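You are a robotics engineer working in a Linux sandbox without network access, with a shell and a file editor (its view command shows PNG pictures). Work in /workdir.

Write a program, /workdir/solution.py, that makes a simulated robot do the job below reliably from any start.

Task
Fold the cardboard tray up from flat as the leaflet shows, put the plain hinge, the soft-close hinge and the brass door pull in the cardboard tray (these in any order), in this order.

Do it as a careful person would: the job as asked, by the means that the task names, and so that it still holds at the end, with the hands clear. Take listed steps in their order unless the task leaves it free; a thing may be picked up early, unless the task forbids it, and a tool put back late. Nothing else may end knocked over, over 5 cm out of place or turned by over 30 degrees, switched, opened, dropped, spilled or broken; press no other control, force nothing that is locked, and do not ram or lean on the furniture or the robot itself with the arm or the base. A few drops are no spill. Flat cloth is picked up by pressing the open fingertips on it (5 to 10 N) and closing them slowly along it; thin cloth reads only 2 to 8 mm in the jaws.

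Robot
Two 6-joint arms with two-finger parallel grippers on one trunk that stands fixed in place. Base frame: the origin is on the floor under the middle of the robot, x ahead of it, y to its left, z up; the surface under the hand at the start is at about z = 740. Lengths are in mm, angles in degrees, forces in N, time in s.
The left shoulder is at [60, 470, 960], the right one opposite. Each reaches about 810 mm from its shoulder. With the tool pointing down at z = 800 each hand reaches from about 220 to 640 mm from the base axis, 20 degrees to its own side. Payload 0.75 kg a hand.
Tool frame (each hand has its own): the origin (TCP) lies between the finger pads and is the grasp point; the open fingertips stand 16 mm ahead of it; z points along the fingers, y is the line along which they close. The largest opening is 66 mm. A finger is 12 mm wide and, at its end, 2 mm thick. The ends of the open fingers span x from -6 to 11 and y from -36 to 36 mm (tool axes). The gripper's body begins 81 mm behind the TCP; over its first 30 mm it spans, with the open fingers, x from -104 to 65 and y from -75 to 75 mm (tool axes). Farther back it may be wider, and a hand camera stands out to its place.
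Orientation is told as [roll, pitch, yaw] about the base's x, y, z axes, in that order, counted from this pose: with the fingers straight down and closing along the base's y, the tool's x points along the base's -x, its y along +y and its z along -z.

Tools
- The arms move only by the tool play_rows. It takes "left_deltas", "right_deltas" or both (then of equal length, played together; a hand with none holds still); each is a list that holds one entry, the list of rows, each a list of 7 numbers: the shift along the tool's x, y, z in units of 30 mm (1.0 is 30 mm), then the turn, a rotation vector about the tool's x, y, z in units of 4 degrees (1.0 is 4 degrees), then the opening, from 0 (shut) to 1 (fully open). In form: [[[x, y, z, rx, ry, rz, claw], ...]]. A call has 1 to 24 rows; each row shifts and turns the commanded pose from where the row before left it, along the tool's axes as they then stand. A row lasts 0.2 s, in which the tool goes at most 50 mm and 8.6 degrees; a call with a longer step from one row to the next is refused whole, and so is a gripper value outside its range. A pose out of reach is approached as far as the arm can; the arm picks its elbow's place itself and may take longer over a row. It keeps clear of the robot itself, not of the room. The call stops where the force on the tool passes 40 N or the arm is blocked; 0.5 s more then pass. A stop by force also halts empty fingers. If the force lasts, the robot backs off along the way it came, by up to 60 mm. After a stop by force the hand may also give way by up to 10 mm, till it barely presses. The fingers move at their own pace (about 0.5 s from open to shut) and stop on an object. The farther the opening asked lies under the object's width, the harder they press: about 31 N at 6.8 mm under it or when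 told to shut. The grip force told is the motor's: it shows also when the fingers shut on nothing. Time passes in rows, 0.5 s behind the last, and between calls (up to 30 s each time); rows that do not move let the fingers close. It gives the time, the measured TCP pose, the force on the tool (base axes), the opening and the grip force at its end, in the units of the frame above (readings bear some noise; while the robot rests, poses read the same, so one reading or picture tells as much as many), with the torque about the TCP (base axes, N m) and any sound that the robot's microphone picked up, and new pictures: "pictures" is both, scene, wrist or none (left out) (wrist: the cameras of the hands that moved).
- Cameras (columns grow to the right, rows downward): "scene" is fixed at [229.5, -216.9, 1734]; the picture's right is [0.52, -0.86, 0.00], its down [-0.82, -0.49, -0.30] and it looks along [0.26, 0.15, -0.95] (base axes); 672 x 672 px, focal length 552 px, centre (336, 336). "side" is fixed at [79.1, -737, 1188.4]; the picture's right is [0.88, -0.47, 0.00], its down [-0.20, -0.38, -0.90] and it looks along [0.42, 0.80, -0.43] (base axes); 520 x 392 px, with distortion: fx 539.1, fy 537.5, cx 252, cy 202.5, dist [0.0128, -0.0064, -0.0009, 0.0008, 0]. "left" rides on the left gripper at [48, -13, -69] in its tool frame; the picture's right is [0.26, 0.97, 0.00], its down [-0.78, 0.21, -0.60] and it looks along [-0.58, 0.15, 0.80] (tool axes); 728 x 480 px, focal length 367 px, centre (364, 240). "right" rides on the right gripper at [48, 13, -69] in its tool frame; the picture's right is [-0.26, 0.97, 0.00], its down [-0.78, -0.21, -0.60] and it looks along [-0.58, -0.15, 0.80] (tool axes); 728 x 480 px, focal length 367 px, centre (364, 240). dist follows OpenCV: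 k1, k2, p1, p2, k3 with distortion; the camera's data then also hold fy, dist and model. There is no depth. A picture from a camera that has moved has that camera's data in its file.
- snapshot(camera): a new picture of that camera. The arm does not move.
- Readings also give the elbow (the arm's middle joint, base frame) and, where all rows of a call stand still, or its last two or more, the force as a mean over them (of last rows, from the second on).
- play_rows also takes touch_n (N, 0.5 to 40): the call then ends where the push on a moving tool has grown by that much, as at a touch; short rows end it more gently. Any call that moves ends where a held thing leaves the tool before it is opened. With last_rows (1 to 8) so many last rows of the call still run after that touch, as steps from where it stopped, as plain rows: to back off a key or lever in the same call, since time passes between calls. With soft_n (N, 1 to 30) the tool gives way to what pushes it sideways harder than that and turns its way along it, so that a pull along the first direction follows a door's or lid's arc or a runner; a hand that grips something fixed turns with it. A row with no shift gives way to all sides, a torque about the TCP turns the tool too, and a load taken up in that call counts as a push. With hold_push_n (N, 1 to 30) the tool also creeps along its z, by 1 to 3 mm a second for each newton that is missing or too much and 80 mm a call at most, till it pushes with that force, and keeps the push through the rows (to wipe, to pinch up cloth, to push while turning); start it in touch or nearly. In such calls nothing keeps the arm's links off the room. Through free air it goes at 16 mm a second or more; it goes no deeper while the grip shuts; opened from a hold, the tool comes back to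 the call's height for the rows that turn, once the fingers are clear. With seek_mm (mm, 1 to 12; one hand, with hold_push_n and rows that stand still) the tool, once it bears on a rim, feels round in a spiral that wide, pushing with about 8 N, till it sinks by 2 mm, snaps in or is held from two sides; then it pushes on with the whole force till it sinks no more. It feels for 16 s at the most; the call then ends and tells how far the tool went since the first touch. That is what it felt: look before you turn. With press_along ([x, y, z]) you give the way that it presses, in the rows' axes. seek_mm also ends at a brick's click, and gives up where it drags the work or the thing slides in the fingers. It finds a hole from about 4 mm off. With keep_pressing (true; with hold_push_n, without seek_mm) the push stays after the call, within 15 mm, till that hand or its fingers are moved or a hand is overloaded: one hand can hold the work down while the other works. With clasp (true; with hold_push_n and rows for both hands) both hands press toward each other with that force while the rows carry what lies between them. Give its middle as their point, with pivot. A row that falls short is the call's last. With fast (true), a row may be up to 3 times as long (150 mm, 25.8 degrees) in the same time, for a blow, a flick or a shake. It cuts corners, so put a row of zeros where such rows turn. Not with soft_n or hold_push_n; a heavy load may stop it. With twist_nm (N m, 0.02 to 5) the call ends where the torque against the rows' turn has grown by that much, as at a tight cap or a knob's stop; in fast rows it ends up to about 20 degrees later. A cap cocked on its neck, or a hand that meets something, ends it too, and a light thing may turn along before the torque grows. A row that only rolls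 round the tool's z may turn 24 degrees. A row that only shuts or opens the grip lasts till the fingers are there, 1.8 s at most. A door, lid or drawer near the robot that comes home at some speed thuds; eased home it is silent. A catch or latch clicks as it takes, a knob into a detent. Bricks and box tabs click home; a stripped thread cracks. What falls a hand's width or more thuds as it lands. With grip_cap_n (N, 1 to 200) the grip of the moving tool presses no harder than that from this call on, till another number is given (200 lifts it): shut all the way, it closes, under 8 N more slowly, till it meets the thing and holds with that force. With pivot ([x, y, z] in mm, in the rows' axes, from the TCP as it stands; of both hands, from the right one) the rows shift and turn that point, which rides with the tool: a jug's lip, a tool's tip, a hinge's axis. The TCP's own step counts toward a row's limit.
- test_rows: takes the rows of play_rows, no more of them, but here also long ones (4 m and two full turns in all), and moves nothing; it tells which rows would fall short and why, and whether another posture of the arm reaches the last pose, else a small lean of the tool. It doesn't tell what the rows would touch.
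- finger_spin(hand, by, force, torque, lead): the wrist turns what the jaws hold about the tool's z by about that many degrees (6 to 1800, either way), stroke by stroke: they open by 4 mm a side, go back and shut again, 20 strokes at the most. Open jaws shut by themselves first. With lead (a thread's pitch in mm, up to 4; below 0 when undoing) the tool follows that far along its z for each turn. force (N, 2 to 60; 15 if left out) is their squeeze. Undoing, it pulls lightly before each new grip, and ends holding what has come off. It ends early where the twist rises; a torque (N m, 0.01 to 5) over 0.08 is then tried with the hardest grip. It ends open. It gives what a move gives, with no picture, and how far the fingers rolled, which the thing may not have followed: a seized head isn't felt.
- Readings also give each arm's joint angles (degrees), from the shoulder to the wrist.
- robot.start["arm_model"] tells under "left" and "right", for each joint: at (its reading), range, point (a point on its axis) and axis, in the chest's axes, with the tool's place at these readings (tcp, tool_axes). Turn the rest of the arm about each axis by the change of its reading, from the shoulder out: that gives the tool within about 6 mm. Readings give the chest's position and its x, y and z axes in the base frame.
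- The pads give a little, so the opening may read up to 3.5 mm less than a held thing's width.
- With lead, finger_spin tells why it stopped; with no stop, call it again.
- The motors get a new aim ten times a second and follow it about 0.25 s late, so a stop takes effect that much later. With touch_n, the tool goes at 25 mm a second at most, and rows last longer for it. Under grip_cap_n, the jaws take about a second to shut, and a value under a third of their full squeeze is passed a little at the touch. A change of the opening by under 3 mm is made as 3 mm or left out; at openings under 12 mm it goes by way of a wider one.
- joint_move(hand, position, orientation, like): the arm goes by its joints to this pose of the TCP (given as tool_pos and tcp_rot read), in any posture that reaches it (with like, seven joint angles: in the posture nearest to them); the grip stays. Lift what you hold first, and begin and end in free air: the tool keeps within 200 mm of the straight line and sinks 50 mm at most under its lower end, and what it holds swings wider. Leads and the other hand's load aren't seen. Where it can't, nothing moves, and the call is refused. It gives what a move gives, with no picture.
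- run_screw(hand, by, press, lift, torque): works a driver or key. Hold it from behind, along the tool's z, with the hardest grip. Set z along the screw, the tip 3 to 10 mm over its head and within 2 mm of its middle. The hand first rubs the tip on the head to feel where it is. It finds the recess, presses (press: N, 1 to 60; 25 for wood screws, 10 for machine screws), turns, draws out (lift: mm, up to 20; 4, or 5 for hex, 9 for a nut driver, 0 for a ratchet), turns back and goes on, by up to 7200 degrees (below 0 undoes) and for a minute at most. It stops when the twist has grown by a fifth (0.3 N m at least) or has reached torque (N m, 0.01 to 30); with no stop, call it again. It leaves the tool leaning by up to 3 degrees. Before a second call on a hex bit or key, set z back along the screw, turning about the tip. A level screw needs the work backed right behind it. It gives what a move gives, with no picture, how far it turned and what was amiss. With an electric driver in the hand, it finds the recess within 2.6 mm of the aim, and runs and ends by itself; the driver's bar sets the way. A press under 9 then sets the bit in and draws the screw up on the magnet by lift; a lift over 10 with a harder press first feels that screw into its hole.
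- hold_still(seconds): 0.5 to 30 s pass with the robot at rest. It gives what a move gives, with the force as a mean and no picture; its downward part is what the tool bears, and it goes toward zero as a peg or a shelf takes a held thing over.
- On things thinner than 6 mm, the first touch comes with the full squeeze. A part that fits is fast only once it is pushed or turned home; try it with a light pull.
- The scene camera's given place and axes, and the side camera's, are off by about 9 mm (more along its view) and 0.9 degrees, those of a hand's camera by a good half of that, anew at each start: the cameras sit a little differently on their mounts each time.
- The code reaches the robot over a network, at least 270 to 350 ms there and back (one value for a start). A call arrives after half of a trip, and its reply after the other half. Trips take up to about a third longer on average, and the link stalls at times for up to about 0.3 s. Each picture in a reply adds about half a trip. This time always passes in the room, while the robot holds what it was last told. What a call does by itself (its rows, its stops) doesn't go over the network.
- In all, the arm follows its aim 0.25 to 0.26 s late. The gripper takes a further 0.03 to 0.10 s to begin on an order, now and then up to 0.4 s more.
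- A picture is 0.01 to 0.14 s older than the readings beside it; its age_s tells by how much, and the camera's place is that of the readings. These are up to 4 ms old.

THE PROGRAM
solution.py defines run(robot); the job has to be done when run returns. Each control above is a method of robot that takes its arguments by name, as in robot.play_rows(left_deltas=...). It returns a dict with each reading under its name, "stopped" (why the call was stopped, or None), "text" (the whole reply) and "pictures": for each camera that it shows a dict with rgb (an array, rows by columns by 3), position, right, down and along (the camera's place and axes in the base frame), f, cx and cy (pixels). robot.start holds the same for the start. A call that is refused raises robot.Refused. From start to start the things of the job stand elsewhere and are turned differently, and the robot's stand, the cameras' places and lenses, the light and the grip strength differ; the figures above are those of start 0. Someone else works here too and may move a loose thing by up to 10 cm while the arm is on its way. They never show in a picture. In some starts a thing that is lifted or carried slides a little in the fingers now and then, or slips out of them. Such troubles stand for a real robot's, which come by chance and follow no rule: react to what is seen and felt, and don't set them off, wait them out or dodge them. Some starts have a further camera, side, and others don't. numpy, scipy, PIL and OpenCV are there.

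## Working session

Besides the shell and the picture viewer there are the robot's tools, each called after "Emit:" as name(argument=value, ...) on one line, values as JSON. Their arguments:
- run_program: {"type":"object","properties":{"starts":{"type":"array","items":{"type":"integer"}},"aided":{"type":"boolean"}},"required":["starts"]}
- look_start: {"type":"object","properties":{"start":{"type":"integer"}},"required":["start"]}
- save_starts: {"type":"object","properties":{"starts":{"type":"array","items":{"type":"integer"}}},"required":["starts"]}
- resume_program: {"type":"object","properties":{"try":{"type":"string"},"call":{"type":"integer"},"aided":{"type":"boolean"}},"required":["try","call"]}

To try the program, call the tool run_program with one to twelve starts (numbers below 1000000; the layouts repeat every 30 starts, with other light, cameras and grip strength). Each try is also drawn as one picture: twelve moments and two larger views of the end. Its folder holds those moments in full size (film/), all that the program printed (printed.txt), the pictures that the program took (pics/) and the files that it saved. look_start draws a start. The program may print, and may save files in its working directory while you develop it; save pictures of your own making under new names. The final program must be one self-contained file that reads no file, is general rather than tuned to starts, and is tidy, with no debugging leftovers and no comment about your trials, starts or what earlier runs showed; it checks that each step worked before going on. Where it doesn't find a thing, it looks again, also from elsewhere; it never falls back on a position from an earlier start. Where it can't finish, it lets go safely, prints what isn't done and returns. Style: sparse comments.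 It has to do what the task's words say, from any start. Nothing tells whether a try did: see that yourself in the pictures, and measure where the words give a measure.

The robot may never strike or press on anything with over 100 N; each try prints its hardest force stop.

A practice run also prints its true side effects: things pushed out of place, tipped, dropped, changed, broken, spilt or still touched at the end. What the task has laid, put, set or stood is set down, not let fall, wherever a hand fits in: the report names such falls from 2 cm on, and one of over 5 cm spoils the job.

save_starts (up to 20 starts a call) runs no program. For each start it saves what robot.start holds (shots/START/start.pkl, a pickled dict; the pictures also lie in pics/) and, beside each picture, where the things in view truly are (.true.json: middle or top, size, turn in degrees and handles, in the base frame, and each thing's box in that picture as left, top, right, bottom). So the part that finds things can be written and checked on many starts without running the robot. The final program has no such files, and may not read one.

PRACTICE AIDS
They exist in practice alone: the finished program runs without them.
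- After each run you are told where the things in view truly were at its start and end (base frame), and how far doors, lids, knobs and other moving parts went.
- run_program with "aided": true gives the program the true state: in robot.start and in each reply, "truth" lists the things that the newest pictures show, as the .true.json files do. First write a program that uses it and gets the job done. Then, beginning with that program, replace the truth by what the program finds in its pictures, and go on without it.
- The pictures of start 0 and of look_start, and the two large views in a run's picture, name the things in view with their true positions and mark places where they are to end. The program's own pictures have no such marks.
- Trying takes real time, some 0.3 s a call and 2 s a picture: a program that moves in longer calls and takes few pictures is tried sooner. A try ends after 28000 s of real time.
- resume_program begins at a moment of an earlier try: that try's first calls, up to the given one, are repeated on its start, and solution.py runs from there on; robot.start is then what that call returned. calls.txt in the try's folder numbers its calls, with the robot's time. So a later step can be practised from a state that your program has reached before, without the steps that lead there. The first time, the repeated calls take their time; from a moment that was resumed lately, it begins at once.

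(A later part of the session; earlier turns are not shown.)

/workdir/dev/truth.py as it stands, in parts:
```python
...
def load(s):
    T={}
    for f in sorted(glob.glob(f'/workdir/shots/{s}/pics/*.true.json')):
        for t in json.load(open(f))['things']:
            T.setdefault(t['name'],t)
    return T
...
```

```bash
cd /workdir; ls runs/003_start18 runs/003_start18/*/; cut -c1-330 runs/003_start18/printed.txt | head -75; head -c 600 runs/003_start18/calls.txt
```

```text
runs/003_start18:
calls.txt
film
film.png
pics
printed.txt
solution.py

runs/003_start18/film/:
00_0s.png
01_2s.png
02_2s.png
03_7s.png
04_12s.png
05_18s.png
06_18s.png
07_23s.png
08_28s.png
09_30s.png
10_30s.png
11_34s.png

runs/003_start18/pics/:
000_left.json
000_left.png
000_right.json
000_right.png
000_scene.json
000_scene.png
000_side.json
000_side.png
001_left.json
001_left.png
001_right.json
001_right.png
001_scene.json
001_scene.png
020_right.json
020_right.png
020_scene.json
020_scene.png
026_left.json
026_left.png
026_scene.json
026_scene.png
/workdir/runs/003_start18 ['Refused', 'start']
<class 'list'> [{'name': 'cardboard tray', 'centre': [444.0, -6.0, 741.0], 'size': [211.0, 142.0, 2.0], 'yaw': -80.0, 'tilt': 0, 'foot_top_z': [740.0, 742.0]}, {'name': 'plain hinge', 'centre': [343.0, -306.0, 750.0], 'size': [100.0, 56.0, 21.0], 'yaw': -1.0, 'tilt': 0, 'foot_top_z': [740.0, 761.0]}, {'name': 'car
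start n=0 t=0.0 | l p=[337.3 102.7 997.5] err=[0. 0. 0.] rerr=[0. 0. 0.] F=[-0.4, -0.4, -0.5] gap=65.9 | r p=[ 387.5 -152.6  982. ] err=[0. 0. 0.] rerr=[0. 0. 0.] F=[-0.1, 0.5, 0.0] gap=65.9
t: 1.7
left_tool_pos: [440.3, 198.9, 907.7]
left_tcp_rot: [-0.4, -0.4, 0.0]
left_ft_force: [1.3, -0.3, 3.4]
left_ft_torque: [0.14, 0.09, 0.01]
left_finger_gap: 0.0
left_finger_force: 25.6
left_joint angles: [35.4, 25.2, 0.0, 83.9, 0.2, 70.3, 35.4]
left_elbow: [208.1, 365.0, 1205.9]
right_tool_pos: [442.7, -199.6, 905.2]
right_tcp_rot: [0.6, -0.4, -0.1]
right_ft_force: [0.7, 0.5, 2.5]
right_ft_torque: [-0.1, 0.21, 0.01]
right_finger_gap: 0.0
right_finger_force: 25.6
right_joint angles: [35.1, 25.6, 0.0, 83.8, 0.3, 69.9, 35.1]
right_elbow: [210.0, -363.9, 1204.8]
left joints allow a turn about the tool's z of: [210.0, -140.0]
right joints allow a turn about the tool's z of: [140.0, -210.0]
chest position: [0.1, 0.0, 960.2]
chest axes: [[1.0, 0.0, 0.0], [0.0, 1.0, 0.0], [0.0, 0.0, 1.0]]
['stopped', 'text', 't', 'left_tool_pos', 'left_tcp_rot', 'left_ft_force', 'left_ft_torque', 'left_finger_gap', 'left_finger_force', 'left_joint angles', 'left_elbow', 'right_tool_pos', 'right_tcp_rot', 'right_ft_force', 'right_ft_torque', 'right_finger_gap', 'right_finger_force', 'right_joint angles', 'right_elbow', "left joint
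a n=1 t=1.7 | l p=[440.3 198.9 907.7] err=[ 0.3 -1.1  7.7] rerr=[-0.4 -0.4 -0. ] F=[1.3, -0.3, 3.4] gap=0.0 | r p=[ 442.7 -199.6  905.2] err=[2.7 0.4 5.2] rerr=[ 0.6 -0.4 -0.1] F=[0.7, 0.5, 2.5] gap=0.0
still n=2 t=3.7 | l p=[440.4 198.5 906.9] err=[ 0.4 -1.5  6.9] rerr=[-0.6 -0.4  0.1] F=[1.2, -0.9, 2.7] gap=0.0 | r p=[ 441.8 -200.1  904.5] err=[ 1.8 -0.1  4.5] rerr=[ 0.5 -0.3 -0.1] F=[2.4, 1.1, 2.2] gap=0.0
still n=3 t=5.1 | l p=[440.2 198.5 906.5] err=[ 0.2 -1.5  6.5] rerr=[-0.5 -0.4  0.1] F=[-0.6, -0.7, 3.4] gap=0.0 | r p=[ 441.6 -200.2  904.1] err=[ 1.6 -0.2  4.1] rerr=[ 0.5 -0.2 -0.1] F=[2.8, 1.7, 3.2] gap=0.0
+2x n=4 t=6.2 | l p=[439.9 198.6 904. ] err=[-2.1 -1.4  4. ] rerr=[-0.4 -0.1 -0. ] F=[-4.5, 4.4, 1.0] gap=0.0
+2x n=5 t=7.2 | l p=[440.2 199.  901.8] err=[-3.8 -1.   1.8] rerr=[-0.2  0.1 -0.1] F=[-8.9, 6.6, -1.3] gap=0.0
+2x n=6 t=8.2 | l p=[442.6 198.1 901.6] err=[-3.4 -1.9  1.6] rerr=[-0.2  0.1 -0.1] F=[-9.7, 6.5, -1.0] gap=0.0
+2x n=7 t=9.3 | l p=[445.1 198.5 902.9] err=[-2.9 -1.5  2.9] rerr=[-0.2  0.1  0. ] F=[-8.4, 6.4, -1.5] gap=0.0
-2x n=8 t=10.3 | l p=[445.3 198.5 903. ] err=[-0.7 -1.5  3. ] rerr=[-0.2  0.1 -0.1] F=[-2.3, 1.4, 0.1] gap=0.0
-2x n=9 t=11.4 | l p=[445.8 198.6 902.9] err=[ 1.8 -1.4  2.9] rerr=[-0.3  0.  -0.1] F=[3.6, -3.0, 1.9] gap=0.0
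-2x n=10 t=12.4 | l p=[443.8 199.3 899.3] err=[ 1.8 -0.7 -0.7] rerr=[-0.2  0.1 -0.1] F=[5.6, -4.1, 1.2] gap=0.0
-2x n=11 t=13.4 | l p=[442.  199.8 897. ] err=[ 2.  -0.2 -3. ] rerr=[ 0.   0.4 -0.1] F=[7.8, -4.2, -0.1] gap=0.0
+2z n=12 t=14.4 | l p=[440.9 199.4 897. ] err=[ 0.9 -0.6 -5. ] rerr=[ 0.   0.5 -0.1] F=[3.8, -2.0, -2.3] gap=0.0
+2z n=13 t=15.5 | l p=[440.2 200.1 896.8] err=[ 0.2  0.1 -7.2] rerr=[ 0.1  0.6 -0.1] F=[6.7, -4.3, -2.0] gap=0.0
+2z n=14 t=16.6 | l p=[438.8 200.6 897.4] err=[-1.2  0.6 -8.6] rerr=[ 0.4  1.  -0.1] F=[1.3, -0.4, -2.5] gap=0.0
r n=15 t=18.2 | r p=[ 328.2 -220.6  797. ] err=[-1.8 -0.6 -3. ] rerr=[-0.3  0.4 -0.1] F=[7.1, 5.6, -5.0] gap=0.0
r n=16 t=19.3 | r p=[ 331.8 -217.6  784.9] err=[1.8 2.4 4.9] rerr=[ 0.6 -0.5 -0.1] F=[0.8, -0.1, 3.6] gap=0.0
STOP stopped in row 12 (right hand): the force on the tool changed by as much as was asked; the commanded pose now lies on the row's line, as far along as the tool got
touch n=17 t=22.5 | r p=[ 331.5 -218.   755.6] err=[0. 0. 0.] rerr=[0. 0. 0.] F=[-2.0, -3.2, 1.3] gap=0.0
t: 22.5
left_tool_pos: [438.7, 200.2, 899.0]
left_tcp_rot: [0.4, 1.0, -0.1]
left_ft_force: [-3.9, 1.8, -0.7]
left_ft_torque: [-0.15, -0.16, 0.01]
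left_finger_gap: 0.0
left_finger_force: 26.1
left_joint angles: [35.3, 26.5, 0.0, 83.7, 0.3, 70.9, 35.1]
left_elbow: [212.9, 362.0, 1202.0]
right_tool_pos: [331.5, -218.0, 755.6]
right_tcp_rot: [0.4, -0.3, -0.1]
right_ft_force: [-2.0, -3.2, 1.3]
right_ft_torque: [0.15, -0.18, 0.01]
right_finger_gap: 0.0
right_finger_force: 25.6
right_joint angles: [42.8, 27.7, 0.0, 116.2, 0.2, 35.6, 42.7]
right_elbow: [200.9, -338.9, 1197.8]
right joints allow a turn about the tool's z of: [130.0, -210.0]
chest position: [0.1, 0.0, 960.2]
chest axes: [[1.0, 0.0, 0.0], [0.0, 1.0, 0.0], [0.0, 0.0, 1.0]]
stopped in row 12 (right hand): the force on the tool changed by as much as was asked; the commanded pose now lies on the row's line, as far along as the tool got
still n=18 t=24.3 | r p=[ 331.3 -218.2  755.6] err=[-0.2 -0.2  0. ] rerr=[-0.1  0.1 -0. ] F=[0.8, -0.7, 0.0] gap=0.0
up n=19 t=25.7 | r p=[ 328.4 -220.4  779. ] err=[-3.1 -2.4 -6.6] rerr=[-0.7  0.7  0.1] F=[1.8, 2.7, -5.2] gap=0.0
l n=20 t=27.8 | l p=[442.9   7.7 797.7] err=[-1.1  7.7 -2.3] rerr=[ 0.4  0.6 -0.4] F=[-8.4, 10.5, 1.3] gap=0.0
l n=21 t=28.9 | l p=[442.8   8.1 766.1] err=[-1.2  8.1  1.1] rerr=[-0.1  0.2 -0.1] F=[1.8, -2.7, 1.9] gap=0.0
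l n=22 t=30.3 | l p=[442.3   8.9 757.8] err=[-1.7  8.9 -7.2] rerr=[-0.1  0.2 -0.1] F=[8.9, -11.4, 7.2] gap=0.0
t: 30.3
left_tool_pos: [442.3, 8.9, 757.8]
left_tcp_rot: [-0.1, 0.2, -0.1]
left_ft_force: [8.9, -11.4, 7.2]
left_mean force: [4.98, -5.73, 3.85]
left_still pressing with: 10
1 1.7 s play_rows
2 3.7 s play_rows
3 5.1 s play_rows
4 6.2 s play_rows
5 7.2 s play_rows
6 8.2 s play_rows
7 9.3 s play_rows
8 10.3 s play_rows
9 11.4 s play_rows
10 12.4 s play_rows
11 13.4 s play_rows
12 14.4 s play_rows
13 15.5 s play_rows
14 16.6 s play_rows
15 18.2 s play_rows
16 19.3 s play_rows
17 22.5 s play_rows
18 24.3 s play_rows
19 25.7 s play_rows
20 27.8 s play_rows
21 28.9 s play_rows
22 30.3 s play_rows
23 32.1 s play_rows
24 33.7 s play_rows
```

```bash
cd /workdir; python3 -c "
from PIL import Image
import numpy as np
d='runs/003_start18/'
a=[np.array(Image.open(d+'pics/'+f).convert('RGB')) for f in ['001_left.png','001_right.png','026_left.png','020_right.png']]
Image.fromarray(np.vstack([np.hstack(a[:2]),np.hstack(a[2:])])).save('dev/a.png')
print(Image.open(d+'film/09_30s.png').size, Image.open(d+'film.png').size)
"
```

```text
(640, 400) (1280, 1000)
```

View /workdir/dev/a.png

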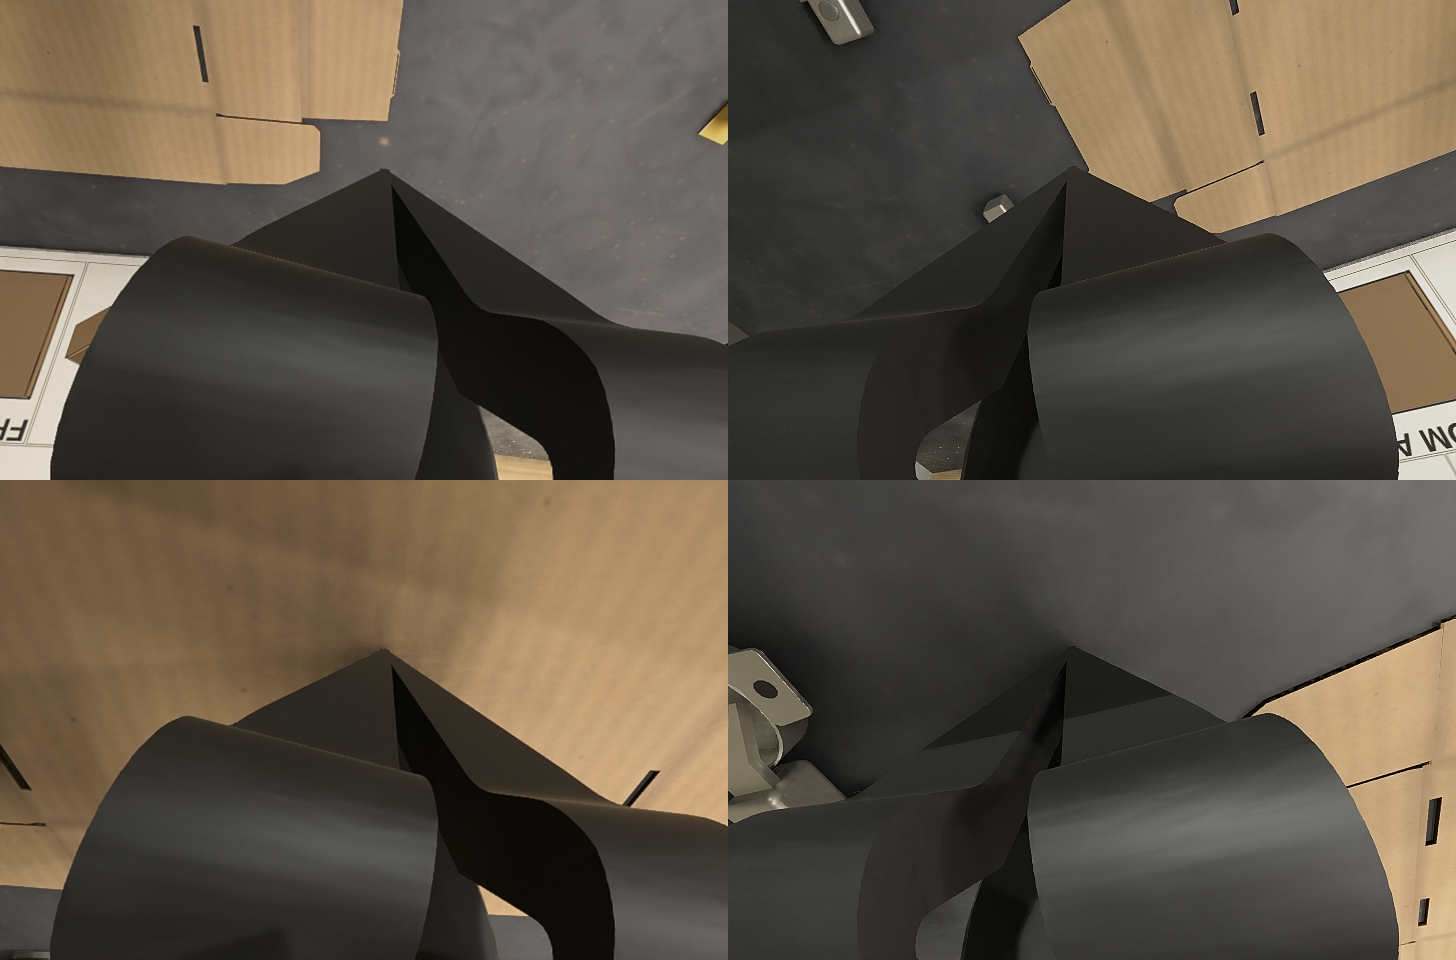

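View /workdir/runs/003_start18/film.png

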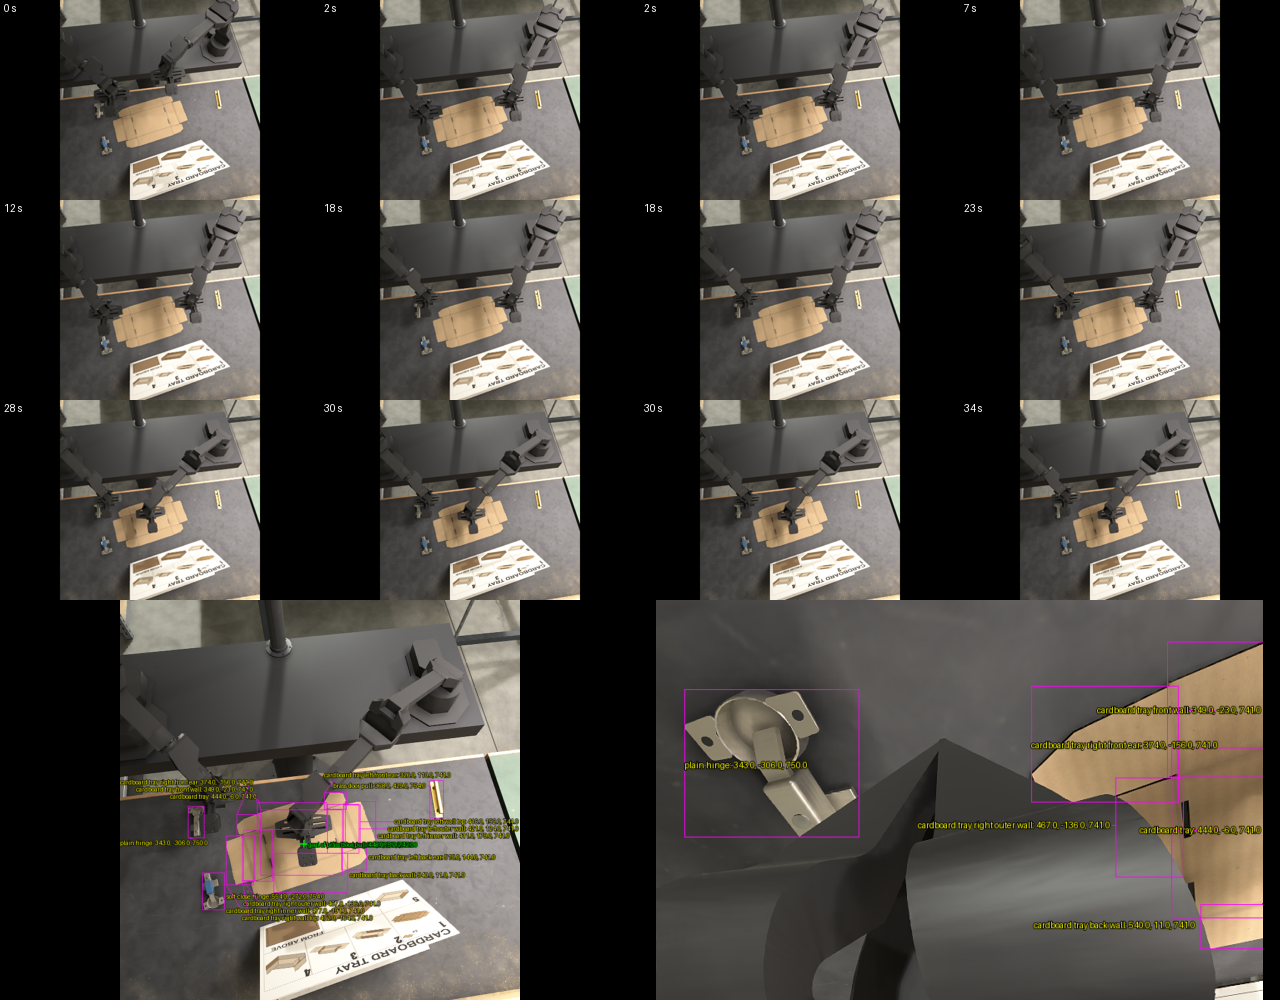

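```bash
cd /workdir; cat > dev/kin.py <<'EOF'
import numpy as np
from scipy.spatial.transform import Rotation as Rot
R0=np.diag([-1.,1,-1])
def rv(v): return Rot.from_rotvec(np.radians(v)).as_matrix()
def logr(R): return np.degrees(Rot.from_matrix(R).as_rotvec())
def from_rpy(a): return Rot.from_euler('xyz',a,degrees=True).as_matrix()@R0
def Rx(a):
    c,s=np.cos(np.radians(a)),np.sin(np.radians(a)); return np.array([[1,0,0],[0,c,-s],[0,s,c]])
def Ry(a):
    c,s=np.cos(np.radians(a)),np.sin(np.radians(a)); return np.array([[c,0,s],[0,1,0],[-s,0,c]])
def Rz(a):
    c,s=np.cos(np.radians(a)),np.sin(np.radians(a)); return np.array([[c,-s,0],[s,c,0],[0,0,1]])
SGN={'left':-1,'right':1}
LO=np.array([-175,-104,2,-175,-105,-175.]); HI=np.array([175,70,178,175,126,175.])
def shoulder(h): return np.array([60,-470.*SGN[h],960])
def fk(h,q,full=False):
    s=SGN[h]; A=Rz(s*q[0]); B=A@Ry(q[1]); e=shoulder(h)+B@[60,0,300]
    C=B@Ry(q[2]); w=e+C@[0,0,300]; D=C@Rz(s*q[3]); E=D@Ry(q[4]); R=E@Rz(s*q[5])
    p=w+R[:,2]*200
    if full: return p,R,[shoulder(h),shoulder(h),e,w,w,w],[s*A[:,2],A[:,1],B[:,1],s*C[:,2],D[:,1],s*E[:,2]]
    return p,R
def jac(h,q):
    p,R,P,Ax=fk(h,q,True)
    return np.array([np.r_[np.cross(a,p-o),a] for o,a in zip(P,Ax)]).T
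L1=np.hypot(60,300); A1=np.degrees(np.arctan2(60,300))
def ik(h,p,R,near=None):
    s=SGN[h]; w=p-200*R[:,2]-shoulder(h)
    q0=s*np.degrees(np.arctan2(w[1],w[0])); r=np.hypot(w[0],w[1]); d=np.hypot(r,w[2])
    c=(d*d-L1*L1-300*300)/(2*L1*300)
    if abs(c)>1: return None
    b=np.arccos(c); a=np.arctan2(r,w[2])-np.arctan2(300*np.sin(b),L1+300*np.cos(b))
    q1=np.degrees(a)-A1; q2=np.degrees(b)+A1
    M=(Rz(s*q0)@Ry(q1+q2)).T@R
    q4=np.degrees(np.arccos(np.clip(M[2,2],-1,1))); q3=s*np.degrees(np.arctan2(M[1,2],M[0,2])); q5=s*np.degrees(np.arctan2(M[2,1],-M[2,0]))
    q=np.array([q0,q1,q2,q3,q4,q5])
    if near is not None:
        alt=np.array([q0,q1,q2,(q3+360)%360-180,-q4,(q5+360)%360-180])
        if np.abs(alt-near).sum()<np.abs(q-near).sum(): q=alt
    return q
def margin(q): return -99 if q is None else min((q-LO).min(),(HI-q).min())
if __name__=='__main__':
    import pickle
    for k in range(5):
        st=pickle.load(open(f'/workdir/shots/{k}/start.pkl','rb'))
        for h in SGN:
            q=np.array(st[h+'_joint angles'])[[0,1,3,4,5,6]]
            p,R=fk(h,q); P=np.array(st[h+'_tool_pos']); Q=from_rpy(st[h+'_tcp_rot'])
            print(h,np.round(p-P,1),np.round(logr(R@Q.T),2),np.round(ik(h,P,Q)-q,2))
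EOF
python3 dev/kin.py
```

```text
left [ 0.2 -0.2 -0.8] [-0.03  0.07  0.09] [ 0.05 -0.06 -0.06 -0.07  0.12 -0.05]
right [ 0.5  0.3 -0.8] [-0.05  0.09  0.1 ] [ 0.05 -0.18  0.07 -0.04  0.01  0.15]
left [ 0.3 -0.4 -0.2] [-0.08 -0.06 -0.1 ] [-0.   -0.02 -0.01  0.01  0.13  0.09]
right [0.5 0.1 0. ] [ 0.    0.07 -0.  ] [ 0.07 -0.12  0.16 -0.06 -0.09  0.06]
left [ 0.  -0.2 -0.7] [ 0.09  0.11 -0.1 ] [-0.   -0.14  0.08 -0.03 -0.07  0.09]
right [-0.   0.4 -0.3] [0.08 0.01 0.1 ] [-0.01 -0.02 -0.02 -0.06  0.1   0.08]
left [ 0.4  0.2 -0.7] [ 0.05  0.07 -0.  ] [ 0.06 -0.07 -0.02 -0.03  0.01  0.06]
right [ 0.4  0.3 -0.4] [0.03 0.06 0.09] [ 0.01 -0.13  0.07 -0.05  0.02  0.1 ]
left [-0.2 -0.2 -0.2] [-0.02  0.04  0.  ] [-0.01 -0.02  0.   -0.04  0.02 -0.02]
right [ 0.3  0.2 -0.6] [-0.06  0.15 -0.  ] [ 0.04 -0.19  0.14 -0.06 -0.1   0.04]
```

```bash
cd /workdir; cat > dev/lib0.py <<'EOF'
import numpy as np, pickle, time
from kin import *
SIDES=('left','right')
def unit(v): v=np.array(v,float); return v/np.linalg.norm(v)
def tool(z,y):
    z=unit(z); y=unit(np.array(y,float)-z*(z@np.array(y,float))); return np.column_stack([np.cross(y,z),y,z])
def lean(d,a):
    d=unit([d[0],d[1],0]); return d*np.sin(np.radians(a))+np.array([0,0,-np.cos(np.radians(a))])
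def truth(rep):
    return {t['name']:t for t in rep.get('truth',[])}
class Bot:
    def __init__(s,robot):
        s.r=robot; s.last=robot.start; s.n=0
        s.cmd={h:s.read(h) for h in SIDES}
        s.grip={h:min(1,max(0,robot.start[h+'_finger_gap']/66.)) for h in SIDES}
        s.log=[]; s.T=truth(robot.start)
    def read(s,h): return np.array(s.last[h+'_tool_pos'],float),from_rpy(s.last[h+'_tcp_rot'])
    def q(s,h): return np.array(s.last[h+'_joint angles'])[[0,1,3,4,5,6]]
    def rows(s,h,way):
        p,R=s.cmd[h]; out=[]
        for q,Q,g in way:
            out.append([*(R.T@(q-p)/30),*(logr(R.T@Q)/4),float(g)]); p,R=q,Q
        return [[float(x) for x in r] for r in out]
    def play(s,ways,**kw):
        n=max(len(w) for w in ways.values())
        ways={h:list(w)+[w[-1]]*(n-len(w)) for h,w in ways.items()}
        for h,w in ways.items():
            m=min(margin(ik(h,p,R)) for p,R,g in w)
            if m<0.5: print('!! margin',h,round(m,1))
        for i in range(0,n,24):
            args={h+'_deltas':[s.rows(h,w[i:i+24])] for h,w in ways.items()}
            k=dict(kw)
            if i+24<n: k.pop('pictures',None)
            s.last=s.r.play_rows(**args,**k); s.n+=1
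            s.T.update(truth(s.last))
            for h,w in ways.items():
                e=w[i:i+24][-1]; s.cmd[h]=(np.array(e[0],float),e[1]); s.grip[h]=e[2]
            for l in s.last['text'].split('\n'):
                if 'reach' in l or 'sound' in l or 'heard' in l: print('  >',l[:200])
            s.log.append(dict(cmd=dict(s.cmd),kw=k,rep={a:b for a,b in s.last.items()},hands=list(ways)))
            if s.last['stopped']:
                print('STOP',s.last['stopped'][:70])
                for h in ways: s.cmd[h]=s.read(h)
                break
        return s.last
    def line(s,h,q,Q=None,g=None,step=40,turn=8,start=None,n=1):
        p,R=start[:2] if start is not None else s.cmd[h]
        Q=R if Q is None else Q; g=(start[2] if start is not None else s.grip[h]) if g is None else g
        q=np.array(q,float); w=logr(R.T@Q)
        n=int(max(n,np.ceil(np.linalg.norm(q-p)/step),np.ceil(np.linalg.norm(w)/turn)))
        return [(p+(q-p)*k/n,R@rv(w*k/n),g) for k in range(1,n+1)]
    def go(s,h,q,Q=None,g=None,step=40,n=1,**kw):
        return s.play({h:s.line(h,q,Q,g,step,n=n)},**kw)
    def snap(s,c):
        r=s.r.snapshot(camera=c); s.T.update(truth(r)); s.n+=1; return r
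    def show(s,tag='',hs=SIDES):
        o=f'{tag} n={s.n}'
        for h in hs:
            p,R=s.read(h); c,C=s.cmd[h]
            o+=f' | {h[0]} p={np.round(p,1)} err={np.round(p-c,1)} F={s.last[h+"_ft_force"]}'
        print(o)
    def ang(s):
        T=s.T; t=T.get('cardboard tray',{})
        return f"   tray {t.get('centre')} yaw {t.get('yaw')} tilt {t.get('tilt')} "+' '.join(''.join(w[0] for w in n.split()[2:])+f"={t['now']:.0f}" for n,t in sorted(T.items()) if 'now' in t and n.startswith('cardboard') and abs(t['now'])>0.5)
    def frame(s):
        t=s.T['cardboard tray']; psi=(t['yaw']%180)-90
        return np.array([t['centre'][0],t['centre'][1],740.]),Rz(psi)
    def save(s): pickle.dump(s.log,open('log.pkl','wb'))
EOF
cat > solution.py <<'EOF'
import sys,os; sys.path.insert(0,'/workdir/dev')
from lib0 import *
def run(robot):
    b=Bot(robot); c,F=b.frame(); X,Y=F[:,0],F[:,1]; Z=np.array([0,0,1.])
    W=lambda x,y,z: c+F@[x,y,z]
    RL=tool(lean([0.6,-0.8],20),Y)
    RR=tool(lean(Y,35),Y)
    tip=np.array([2,-33,16.])
    b.play({'left':b.line('left',W(0,50,2+60)-RL@[0,0,16],RL,0),'right':b.line('right',W(0,-228,50)-RR@tip,RR,1)},pictures='wrist')
    b.go('left',W(0,50,-10)-RL@[0,0,16],step=5,touch_n=5); b.show('hold',['left'])
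    b.go('left',b.cmd['left'][0]-Z*12); b.show('hold',['left'])
    b.go('right',W(0,-228,-20)-RR@tip,step=5,touch_n=4,pictures='wrist'); b.show('touch',['right'])
    p=b.cmd['right'][0]; print('tip',F.T@(p+RR@tip-c))
    p=p-Z*3
    for k in range(1,6):
        b.go('right',p+Y*6*k,n=2,pictures='wrist'); b.show('slide',['right']); print(F.T@(b.read('right')[0]+RR@tip-c),b.ang())
    p=p+Y*30
    for k in range(1,6):
        b.go('right',p+Y*2*k+Z*6*k,n=2,pictures='wrist'); b.show('lift',['right']); print(F.T@(b.read('right')[0]+RR@tip-c),b.ang())
    b.snap('side')
    b.save()
EOF
```

```text
(no output)
```

Emit:
run_program(starts=[18], aided=true)

```text
start 18: the program ran to its end; ended at 24 s after 15 calls; force stops 0; side effects: none; picture: runs/004_start18/film.png
truly, at the start (base frame, mm): cardboard tray middle [444.0, -6.0, 741.0], turned -80.0 degrees; plain hinge middle [343.0, -306.0, 750.0], turned -1.0 degrees; cardboard tray inside top [448.0, -5.0, 742.0], turned -80.0 degrees; soft-close hinge middle [554.0, -272.0, 754.0], turned -169.0 degrees; brass door pull middle [368.0, 429.0, 754.0], turned -5.0 degrees; cardboard tray right front ear middle [374.0, -156.0, 741.0], turned to 0.0 degrees (shut 90.0, open 0.0); cardboard tray right outer wall middle [467.0, -136.0, 741.0], turned to 0.0 degrees (shut 90.0, open 0.0); cardboard tray right wall top middle [472.0, -164.0, 741.0], turned to 0.0 degrees (shut 90.0, open 0.0); cardboard tray left front ear middle [326.0, 110.0, 741.0], turned to 0.0 degrees (shut 90.0, open 0.0); cardboard tray right inner wall middle [477.0, -191.0, 741.0], turned to 0.0 degrees (shut 90.0, open 0.0); cardboard tray left outer wall middle [421.0, 124.0, 741.0], turned to 0.0 degrees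 (shut 90.0, open 0.0); cardboard tray left wall top middle [416.0, 152.0, 741.0], turned to 0.0 degrees (shut 90.0, open 0.0); cardboard tray front wall middle [349.0, -23.0, 741.0], turned to 0.0 degrees (shut 90.0, open 0.0); cardboard tray left inner wall middle [411.0, 179.0, 741.0], turned to 0.0 degrees (shut 90.0, open 0.0); cardboard tray right back ear middle [562.0, -122.0, 741.0], turned to 0.0 degrees (shut 90.0, open 0.0); cardboard tray left back ear middle [515.0, 144.0, 741.0], turned to 0.0 degrees (shut 90.0, open 0.0)
truly, at the end (base frame, mm): cardboard tray middle [444.0, -6.0, 741.0], turned -80.0 degrees; plain hinge middle [343.0, -306.0, 750.0], turned -1.0 degrees; cardboard tray inside top [448.0, -5.0, 742.0], turned -80.0 degrees; soft-close hinge middle [554.0, -272.0, 754.0], turned -169.0 degrees; brass door pull middle [368.0, 429.0, 754.0], turned -5.0 degrees; cardboard tray right wall top middle [472.0, -164.0, 741.0], turned to 0.0 degrees (shut 90.0, open 0.0); cardboard tray right inner wall middle [477.0, -191.0, 741.0], turned to 0.0 degrees (shut 90.0, open 0.0); cardboard tray right outer wall middle [467.0, -136.0, 741.0], turned to 0.0 degrees (shut 90.0, open 0.0); cardboard tray left outer wall middle [421.0, 124.0, 741.0], turned to 0.0 degrees (shut 90.0, open 0.0); cardboard tray front wall middle [349.0, -23.0, 741.0], turned to 0.0 degrees (shut 90.0, open 0.0); cardboard tray back wall middle [540.0, 11.0, 741.0], turned to 0.0 degrees (shut 90.0, open 0.0); cardboard tray left wall top middle [416.0, 152.0, 741.0], turned to 0.0 degrees (shut 90.0, open 0.0); cardboard tray right front ear middle [374.0, -156.0, 741.0], turned to 0.0 degrees (shut 90.0, open 0.0); cardboard tray right back ear middle [562.0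, -122.0, 741.0], turned to 0.0 degrees (shut 90.0, open 0.0); cardboard tray left front ear middle [326.0, 110.0, 741.0], turned to 0.0 degrees (shut 90.0, open 0.0); cardboard tray left back ear middle [515.0, 144.0, 741.0], turned to 0.0 degrees (shut 90.0, open 0.0)
truly, parts that move: cardboard tray right front ear turns from 90 (shut) to 0 (open) degrees: 0 at the start, 0 to 0 on the way, 0 at the end; cardboard tray right outer wall turns from 90 (shut) to 0 (open) degrees: 0 at the start, 0 to 0 on the way, 0 at the end; cardboard tray right wall top turns from 90 (shut) to 0 (open) degrees: 0 at the start, 0 to 0 on the way, 0 at the end; cardboard tray left front ear turns from 90 (shut) to 0 (open) degrees: 0 at the start, 0 to 0 on the way, 0 at the end; cardboard tray right inner wall turns from 90 (shut) to 0 (open) degrees: 0 at the start, 0 to 0 on the way, 0 at the end; cardboard tray left outer wall turns from 90 (shut) to 0 (open) degrees: 0 at the start, 0 to 0 on the way, 0 at the end; cardboard tray left wall top turns from 90 (shut) to 0 (open) degrees: 0 at the start, 0 to 0 on the way, 0 at the end; cardboard tray front wall turns from 90 (shut) to 0 (open) degrees: 0 at the start, 0 to 0 on the way, 0 at the end
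STOP stopped in row 14 (left hand): the force on the tool changed by as muc
hold n=2 | l p=[432.   46.  760.4] err=[0. 0. 0.] F=[3.5, -4.3, -3.3]
hold n=3 | l p=[433.5  44.4 760.2] err=[ 1.5 -1.6 11.8] F=[1.5, -1.9, 2.8]
STOP stopped in row 9 (right hand): the force on the tool changed by as muc
touch n=4 | r p=[ 478.5 -212.4  787.9] err=[0. 0. 0.] F=[1.6, 1.2, -3.5]
tip [  -3.86511639 -227.10997683   15.86554489]
slide n=5 | r p=[ 477.5 -209.2  788.1] err=[ 0.  -2.7  3.2] F=[-1.5, -1.6, 0.2]
[  -4.29424998 -223.78494384   16.06554489]    tray [444.0, -6.0, 741.0] yaw -80.0 tilt 0 
slide n=6 | r p=[ 475.8 -203.8  788.2] err=[-0.6 -3.2  3.3] F=[-3.7, -0.8, 0.4]
[  -5.030723   -218.17178008   16.16554489]    tray [444.0, -6.0, 741.0] yaw -80.0 tilt 0 
slide n=7 | r p=[ 475.2 -196.7  790.4] err=[-0.2 -2.   5.5] F=[-5.9, -2.4, 0.9]
[  -4.38870559 -211.07545612   18.36554489]    tray [444.0, -6.0, 741.0] yaw -80.0 tilt 0 
slide n=8 | r p=[ 475.  -190.3  791.7] err=[ 0.7 -1.5  6.8] F=[-4.8, -2.8, 1.8]
[  -3.4743188  -204.73795687   19.66554489]    tray [444.0, -6.0, 741.0] yaw -80.0 tilt 0 
slide n=9 | r p=[ 475.4 -185.3  793.5] err=[ 2.1 -2.4  8.6] F=[-7.2, -3.0, 2.3]
[  -2.21215481 -199.88337737   21.46554489]    tray [444.0, -6.0, 741.0] yaw -80.0 tilt 0 
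lift n=10 | r p=[ 474.6 -183.4  793.5] err=[ 1.7 -2.5  2.6] F=[-4.2, -0.5, -1.7]
[  -2.67006948 -197.8733241    21.46554489]    tray [444.0, -6.0, 741.0] yaw -80.0 tilt 0 
lift n=11 | r p=[ 472.6 -182.6  793.7] err=[ 0.  -3.7 -3.2] F=[0.2, 0.7, -5.1]
[  -4.50076644 -196.73818154   21.66554489]    tray [444.0, -6.0, 741.0] yaw -80.0 tilt 0 
lift n=12 | r p=[ 471.1 -181.1  796.9] err=[-1.1 -4.2 -6. ] F=[0.4, 0.6, -6.7]
[  -5.7175058  -195.00049765   24.86554489]    tray [444.0, -6.0, 741.0] yaw -80.0 tilt 0 
lift n=13 | r p=[ 470.5 -179.5  803.6] err=[-1.4 -4.5 -5.3] F=[-0.1, -0.1, -6.0]
[  -6.03055337 -193.32061634   31.56554489]    tray [444.0, -6.0, 741.0] yaw -80.0 tilt 0 
lift n=14 | r p=[ 469.9 -176.8  810.3] err=[-1.7 -3.8 -4.6] F=[1.1, 0.1, -6.7]
[  -6.15258794 -190.5574465    38.26554489]    tray [444.0, -6.0, 741.0] yaw -80.0 tilt 0
```

```bash
cd /workdir; cat > dev/view.py <<'EOF'
import sys,glob,os,numpy as np,cv2
from PIL import Image
def last(): return sorted(glob.glob('/workdir/runs/*'))[-1]
def grid(files,cols=3,w=600,out='/workdir/dev/a.png',crop=None):
    ims=[]
    for f in files:
        im=np.array(Image.open(f).convert('RGB'))
        if crop: im=im[crop[1]:crop[3],crop[0]:crop[2]]
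        h=int(w*0.72); k=min(w/im.shape[1],h/im.shape[0])
        im=cv2.resize(im,None,fx=k,fy=k,interpolation=cv2.INTER_AREA if k<1 else cv2.INTER_CUBIC)
        c=np.zeros((h,w,3),'u1'); c[:im.shape[0],:im.shape[1]]=im[:h,:w]
        cv2.putText(c,os.path.basename(f)[:-4],(4,16),0,0.55,(255,255,0),1); ims.append(c)
    while len(ims)%cols: ims.append(ims[0]*0)
    Image.fromarray(np.vstack([np.hstack(ims[i:i+cols]) for i in range(0,len(ims),cols)])).save(out)
if __name__=='__main__':
    d=last() if sys.argv[1]=='-' else glob.glob('/workdir/runs/'+sys.argv[1]+'*')[0]
    cols,w=int(sys.argv[2]),int(sys.argv[3])
    fs=[]
    for pat in sys.argv[4:]: fs+=sorted(glob.glob(d+'/pics/'+pat+'.png')) or sorted(glob.glob(d+'/'+pat+'.png'))
    print(d,[os.path.basename(f) for f in fs]); grid(fs,cols,w)
EOF
ls runs/004*/pics | grep png | tr '\n' ' '; python3 dev/view.py - 2 600 '01*side' '02*side' '03*side' '00[1-9]_right' | cut -c1-300
```

```text
000_left.png 000_right.png 000_scene.png 000_side.png 001_left.png 001_right.png 005_right.png 006_right.png 008_right.png 009_right.png 010_right.png 011_right.png 013_right.png 014_right.png 015_right.png 016_right.png 018_right.png 019_side.png /workdir/runs/004_start18 ['019_side.png', '001_right.png', '005_right.png', '006_right.png', '008_right.png', '009_right.png']
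```

View /workdir/dev/a.png

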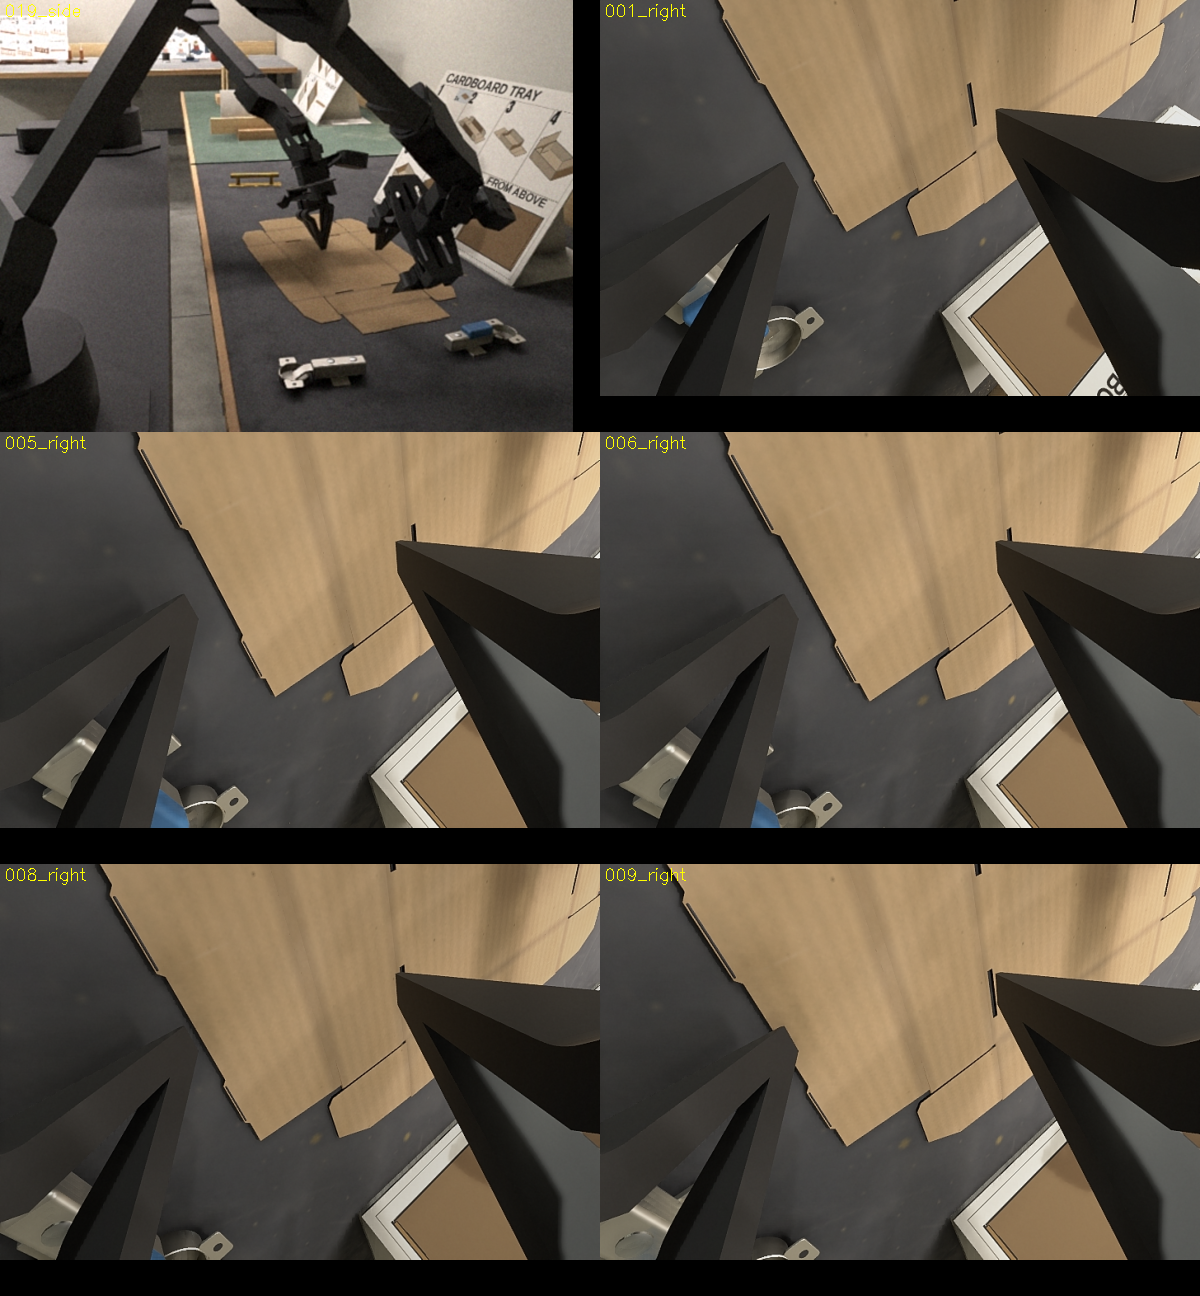

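```bash
cd /workdir; cat > solution.py <<'EOF'
import sys,os; sys.path.insert(0,'/workdir/dev')
from lib0 import *
def run(robot):
    b=Bot(robot); c,F=b.frame(); X,Y=F[:,0],F[:,1]; Z=np.array([0,0,1.])
    W=lambda x,y,z: c+F@[x,y,z]
    rng=np.random.default_rng(int(c[0]))
    for i in range(24):
        ways={}
        for h,s in (('left',1),('right',-1)):
            while True:
                p=W(rng.uniform(-60,60),s*rng.uniform(120,200),rng.uniform(90,170))
                z=lean([rng.uniform(-1,1),-s*rng.uniform(0,1)],rng.uniform(0,45))
                R=tool(z,Rz(rng.uniform(-70,70))@Y)
                w=b.line(h,p,R,1)
                if min(margin(ik(h,a,A)) for a,A,g in w)>3: break
            ways[h]=w
        b.play(ways,pictures='wrist')
        ways={}
        for h in SIDES: ways[h]=b.line(h,b.cmd[h][0]+rng.uniform(-8,8,3),b.cmd[h][1]@rv(rng.uniform(-2,2,3)),1,n=2)
        b.play(ways)
    b.save()
EOF
```

```text
(no output)
```

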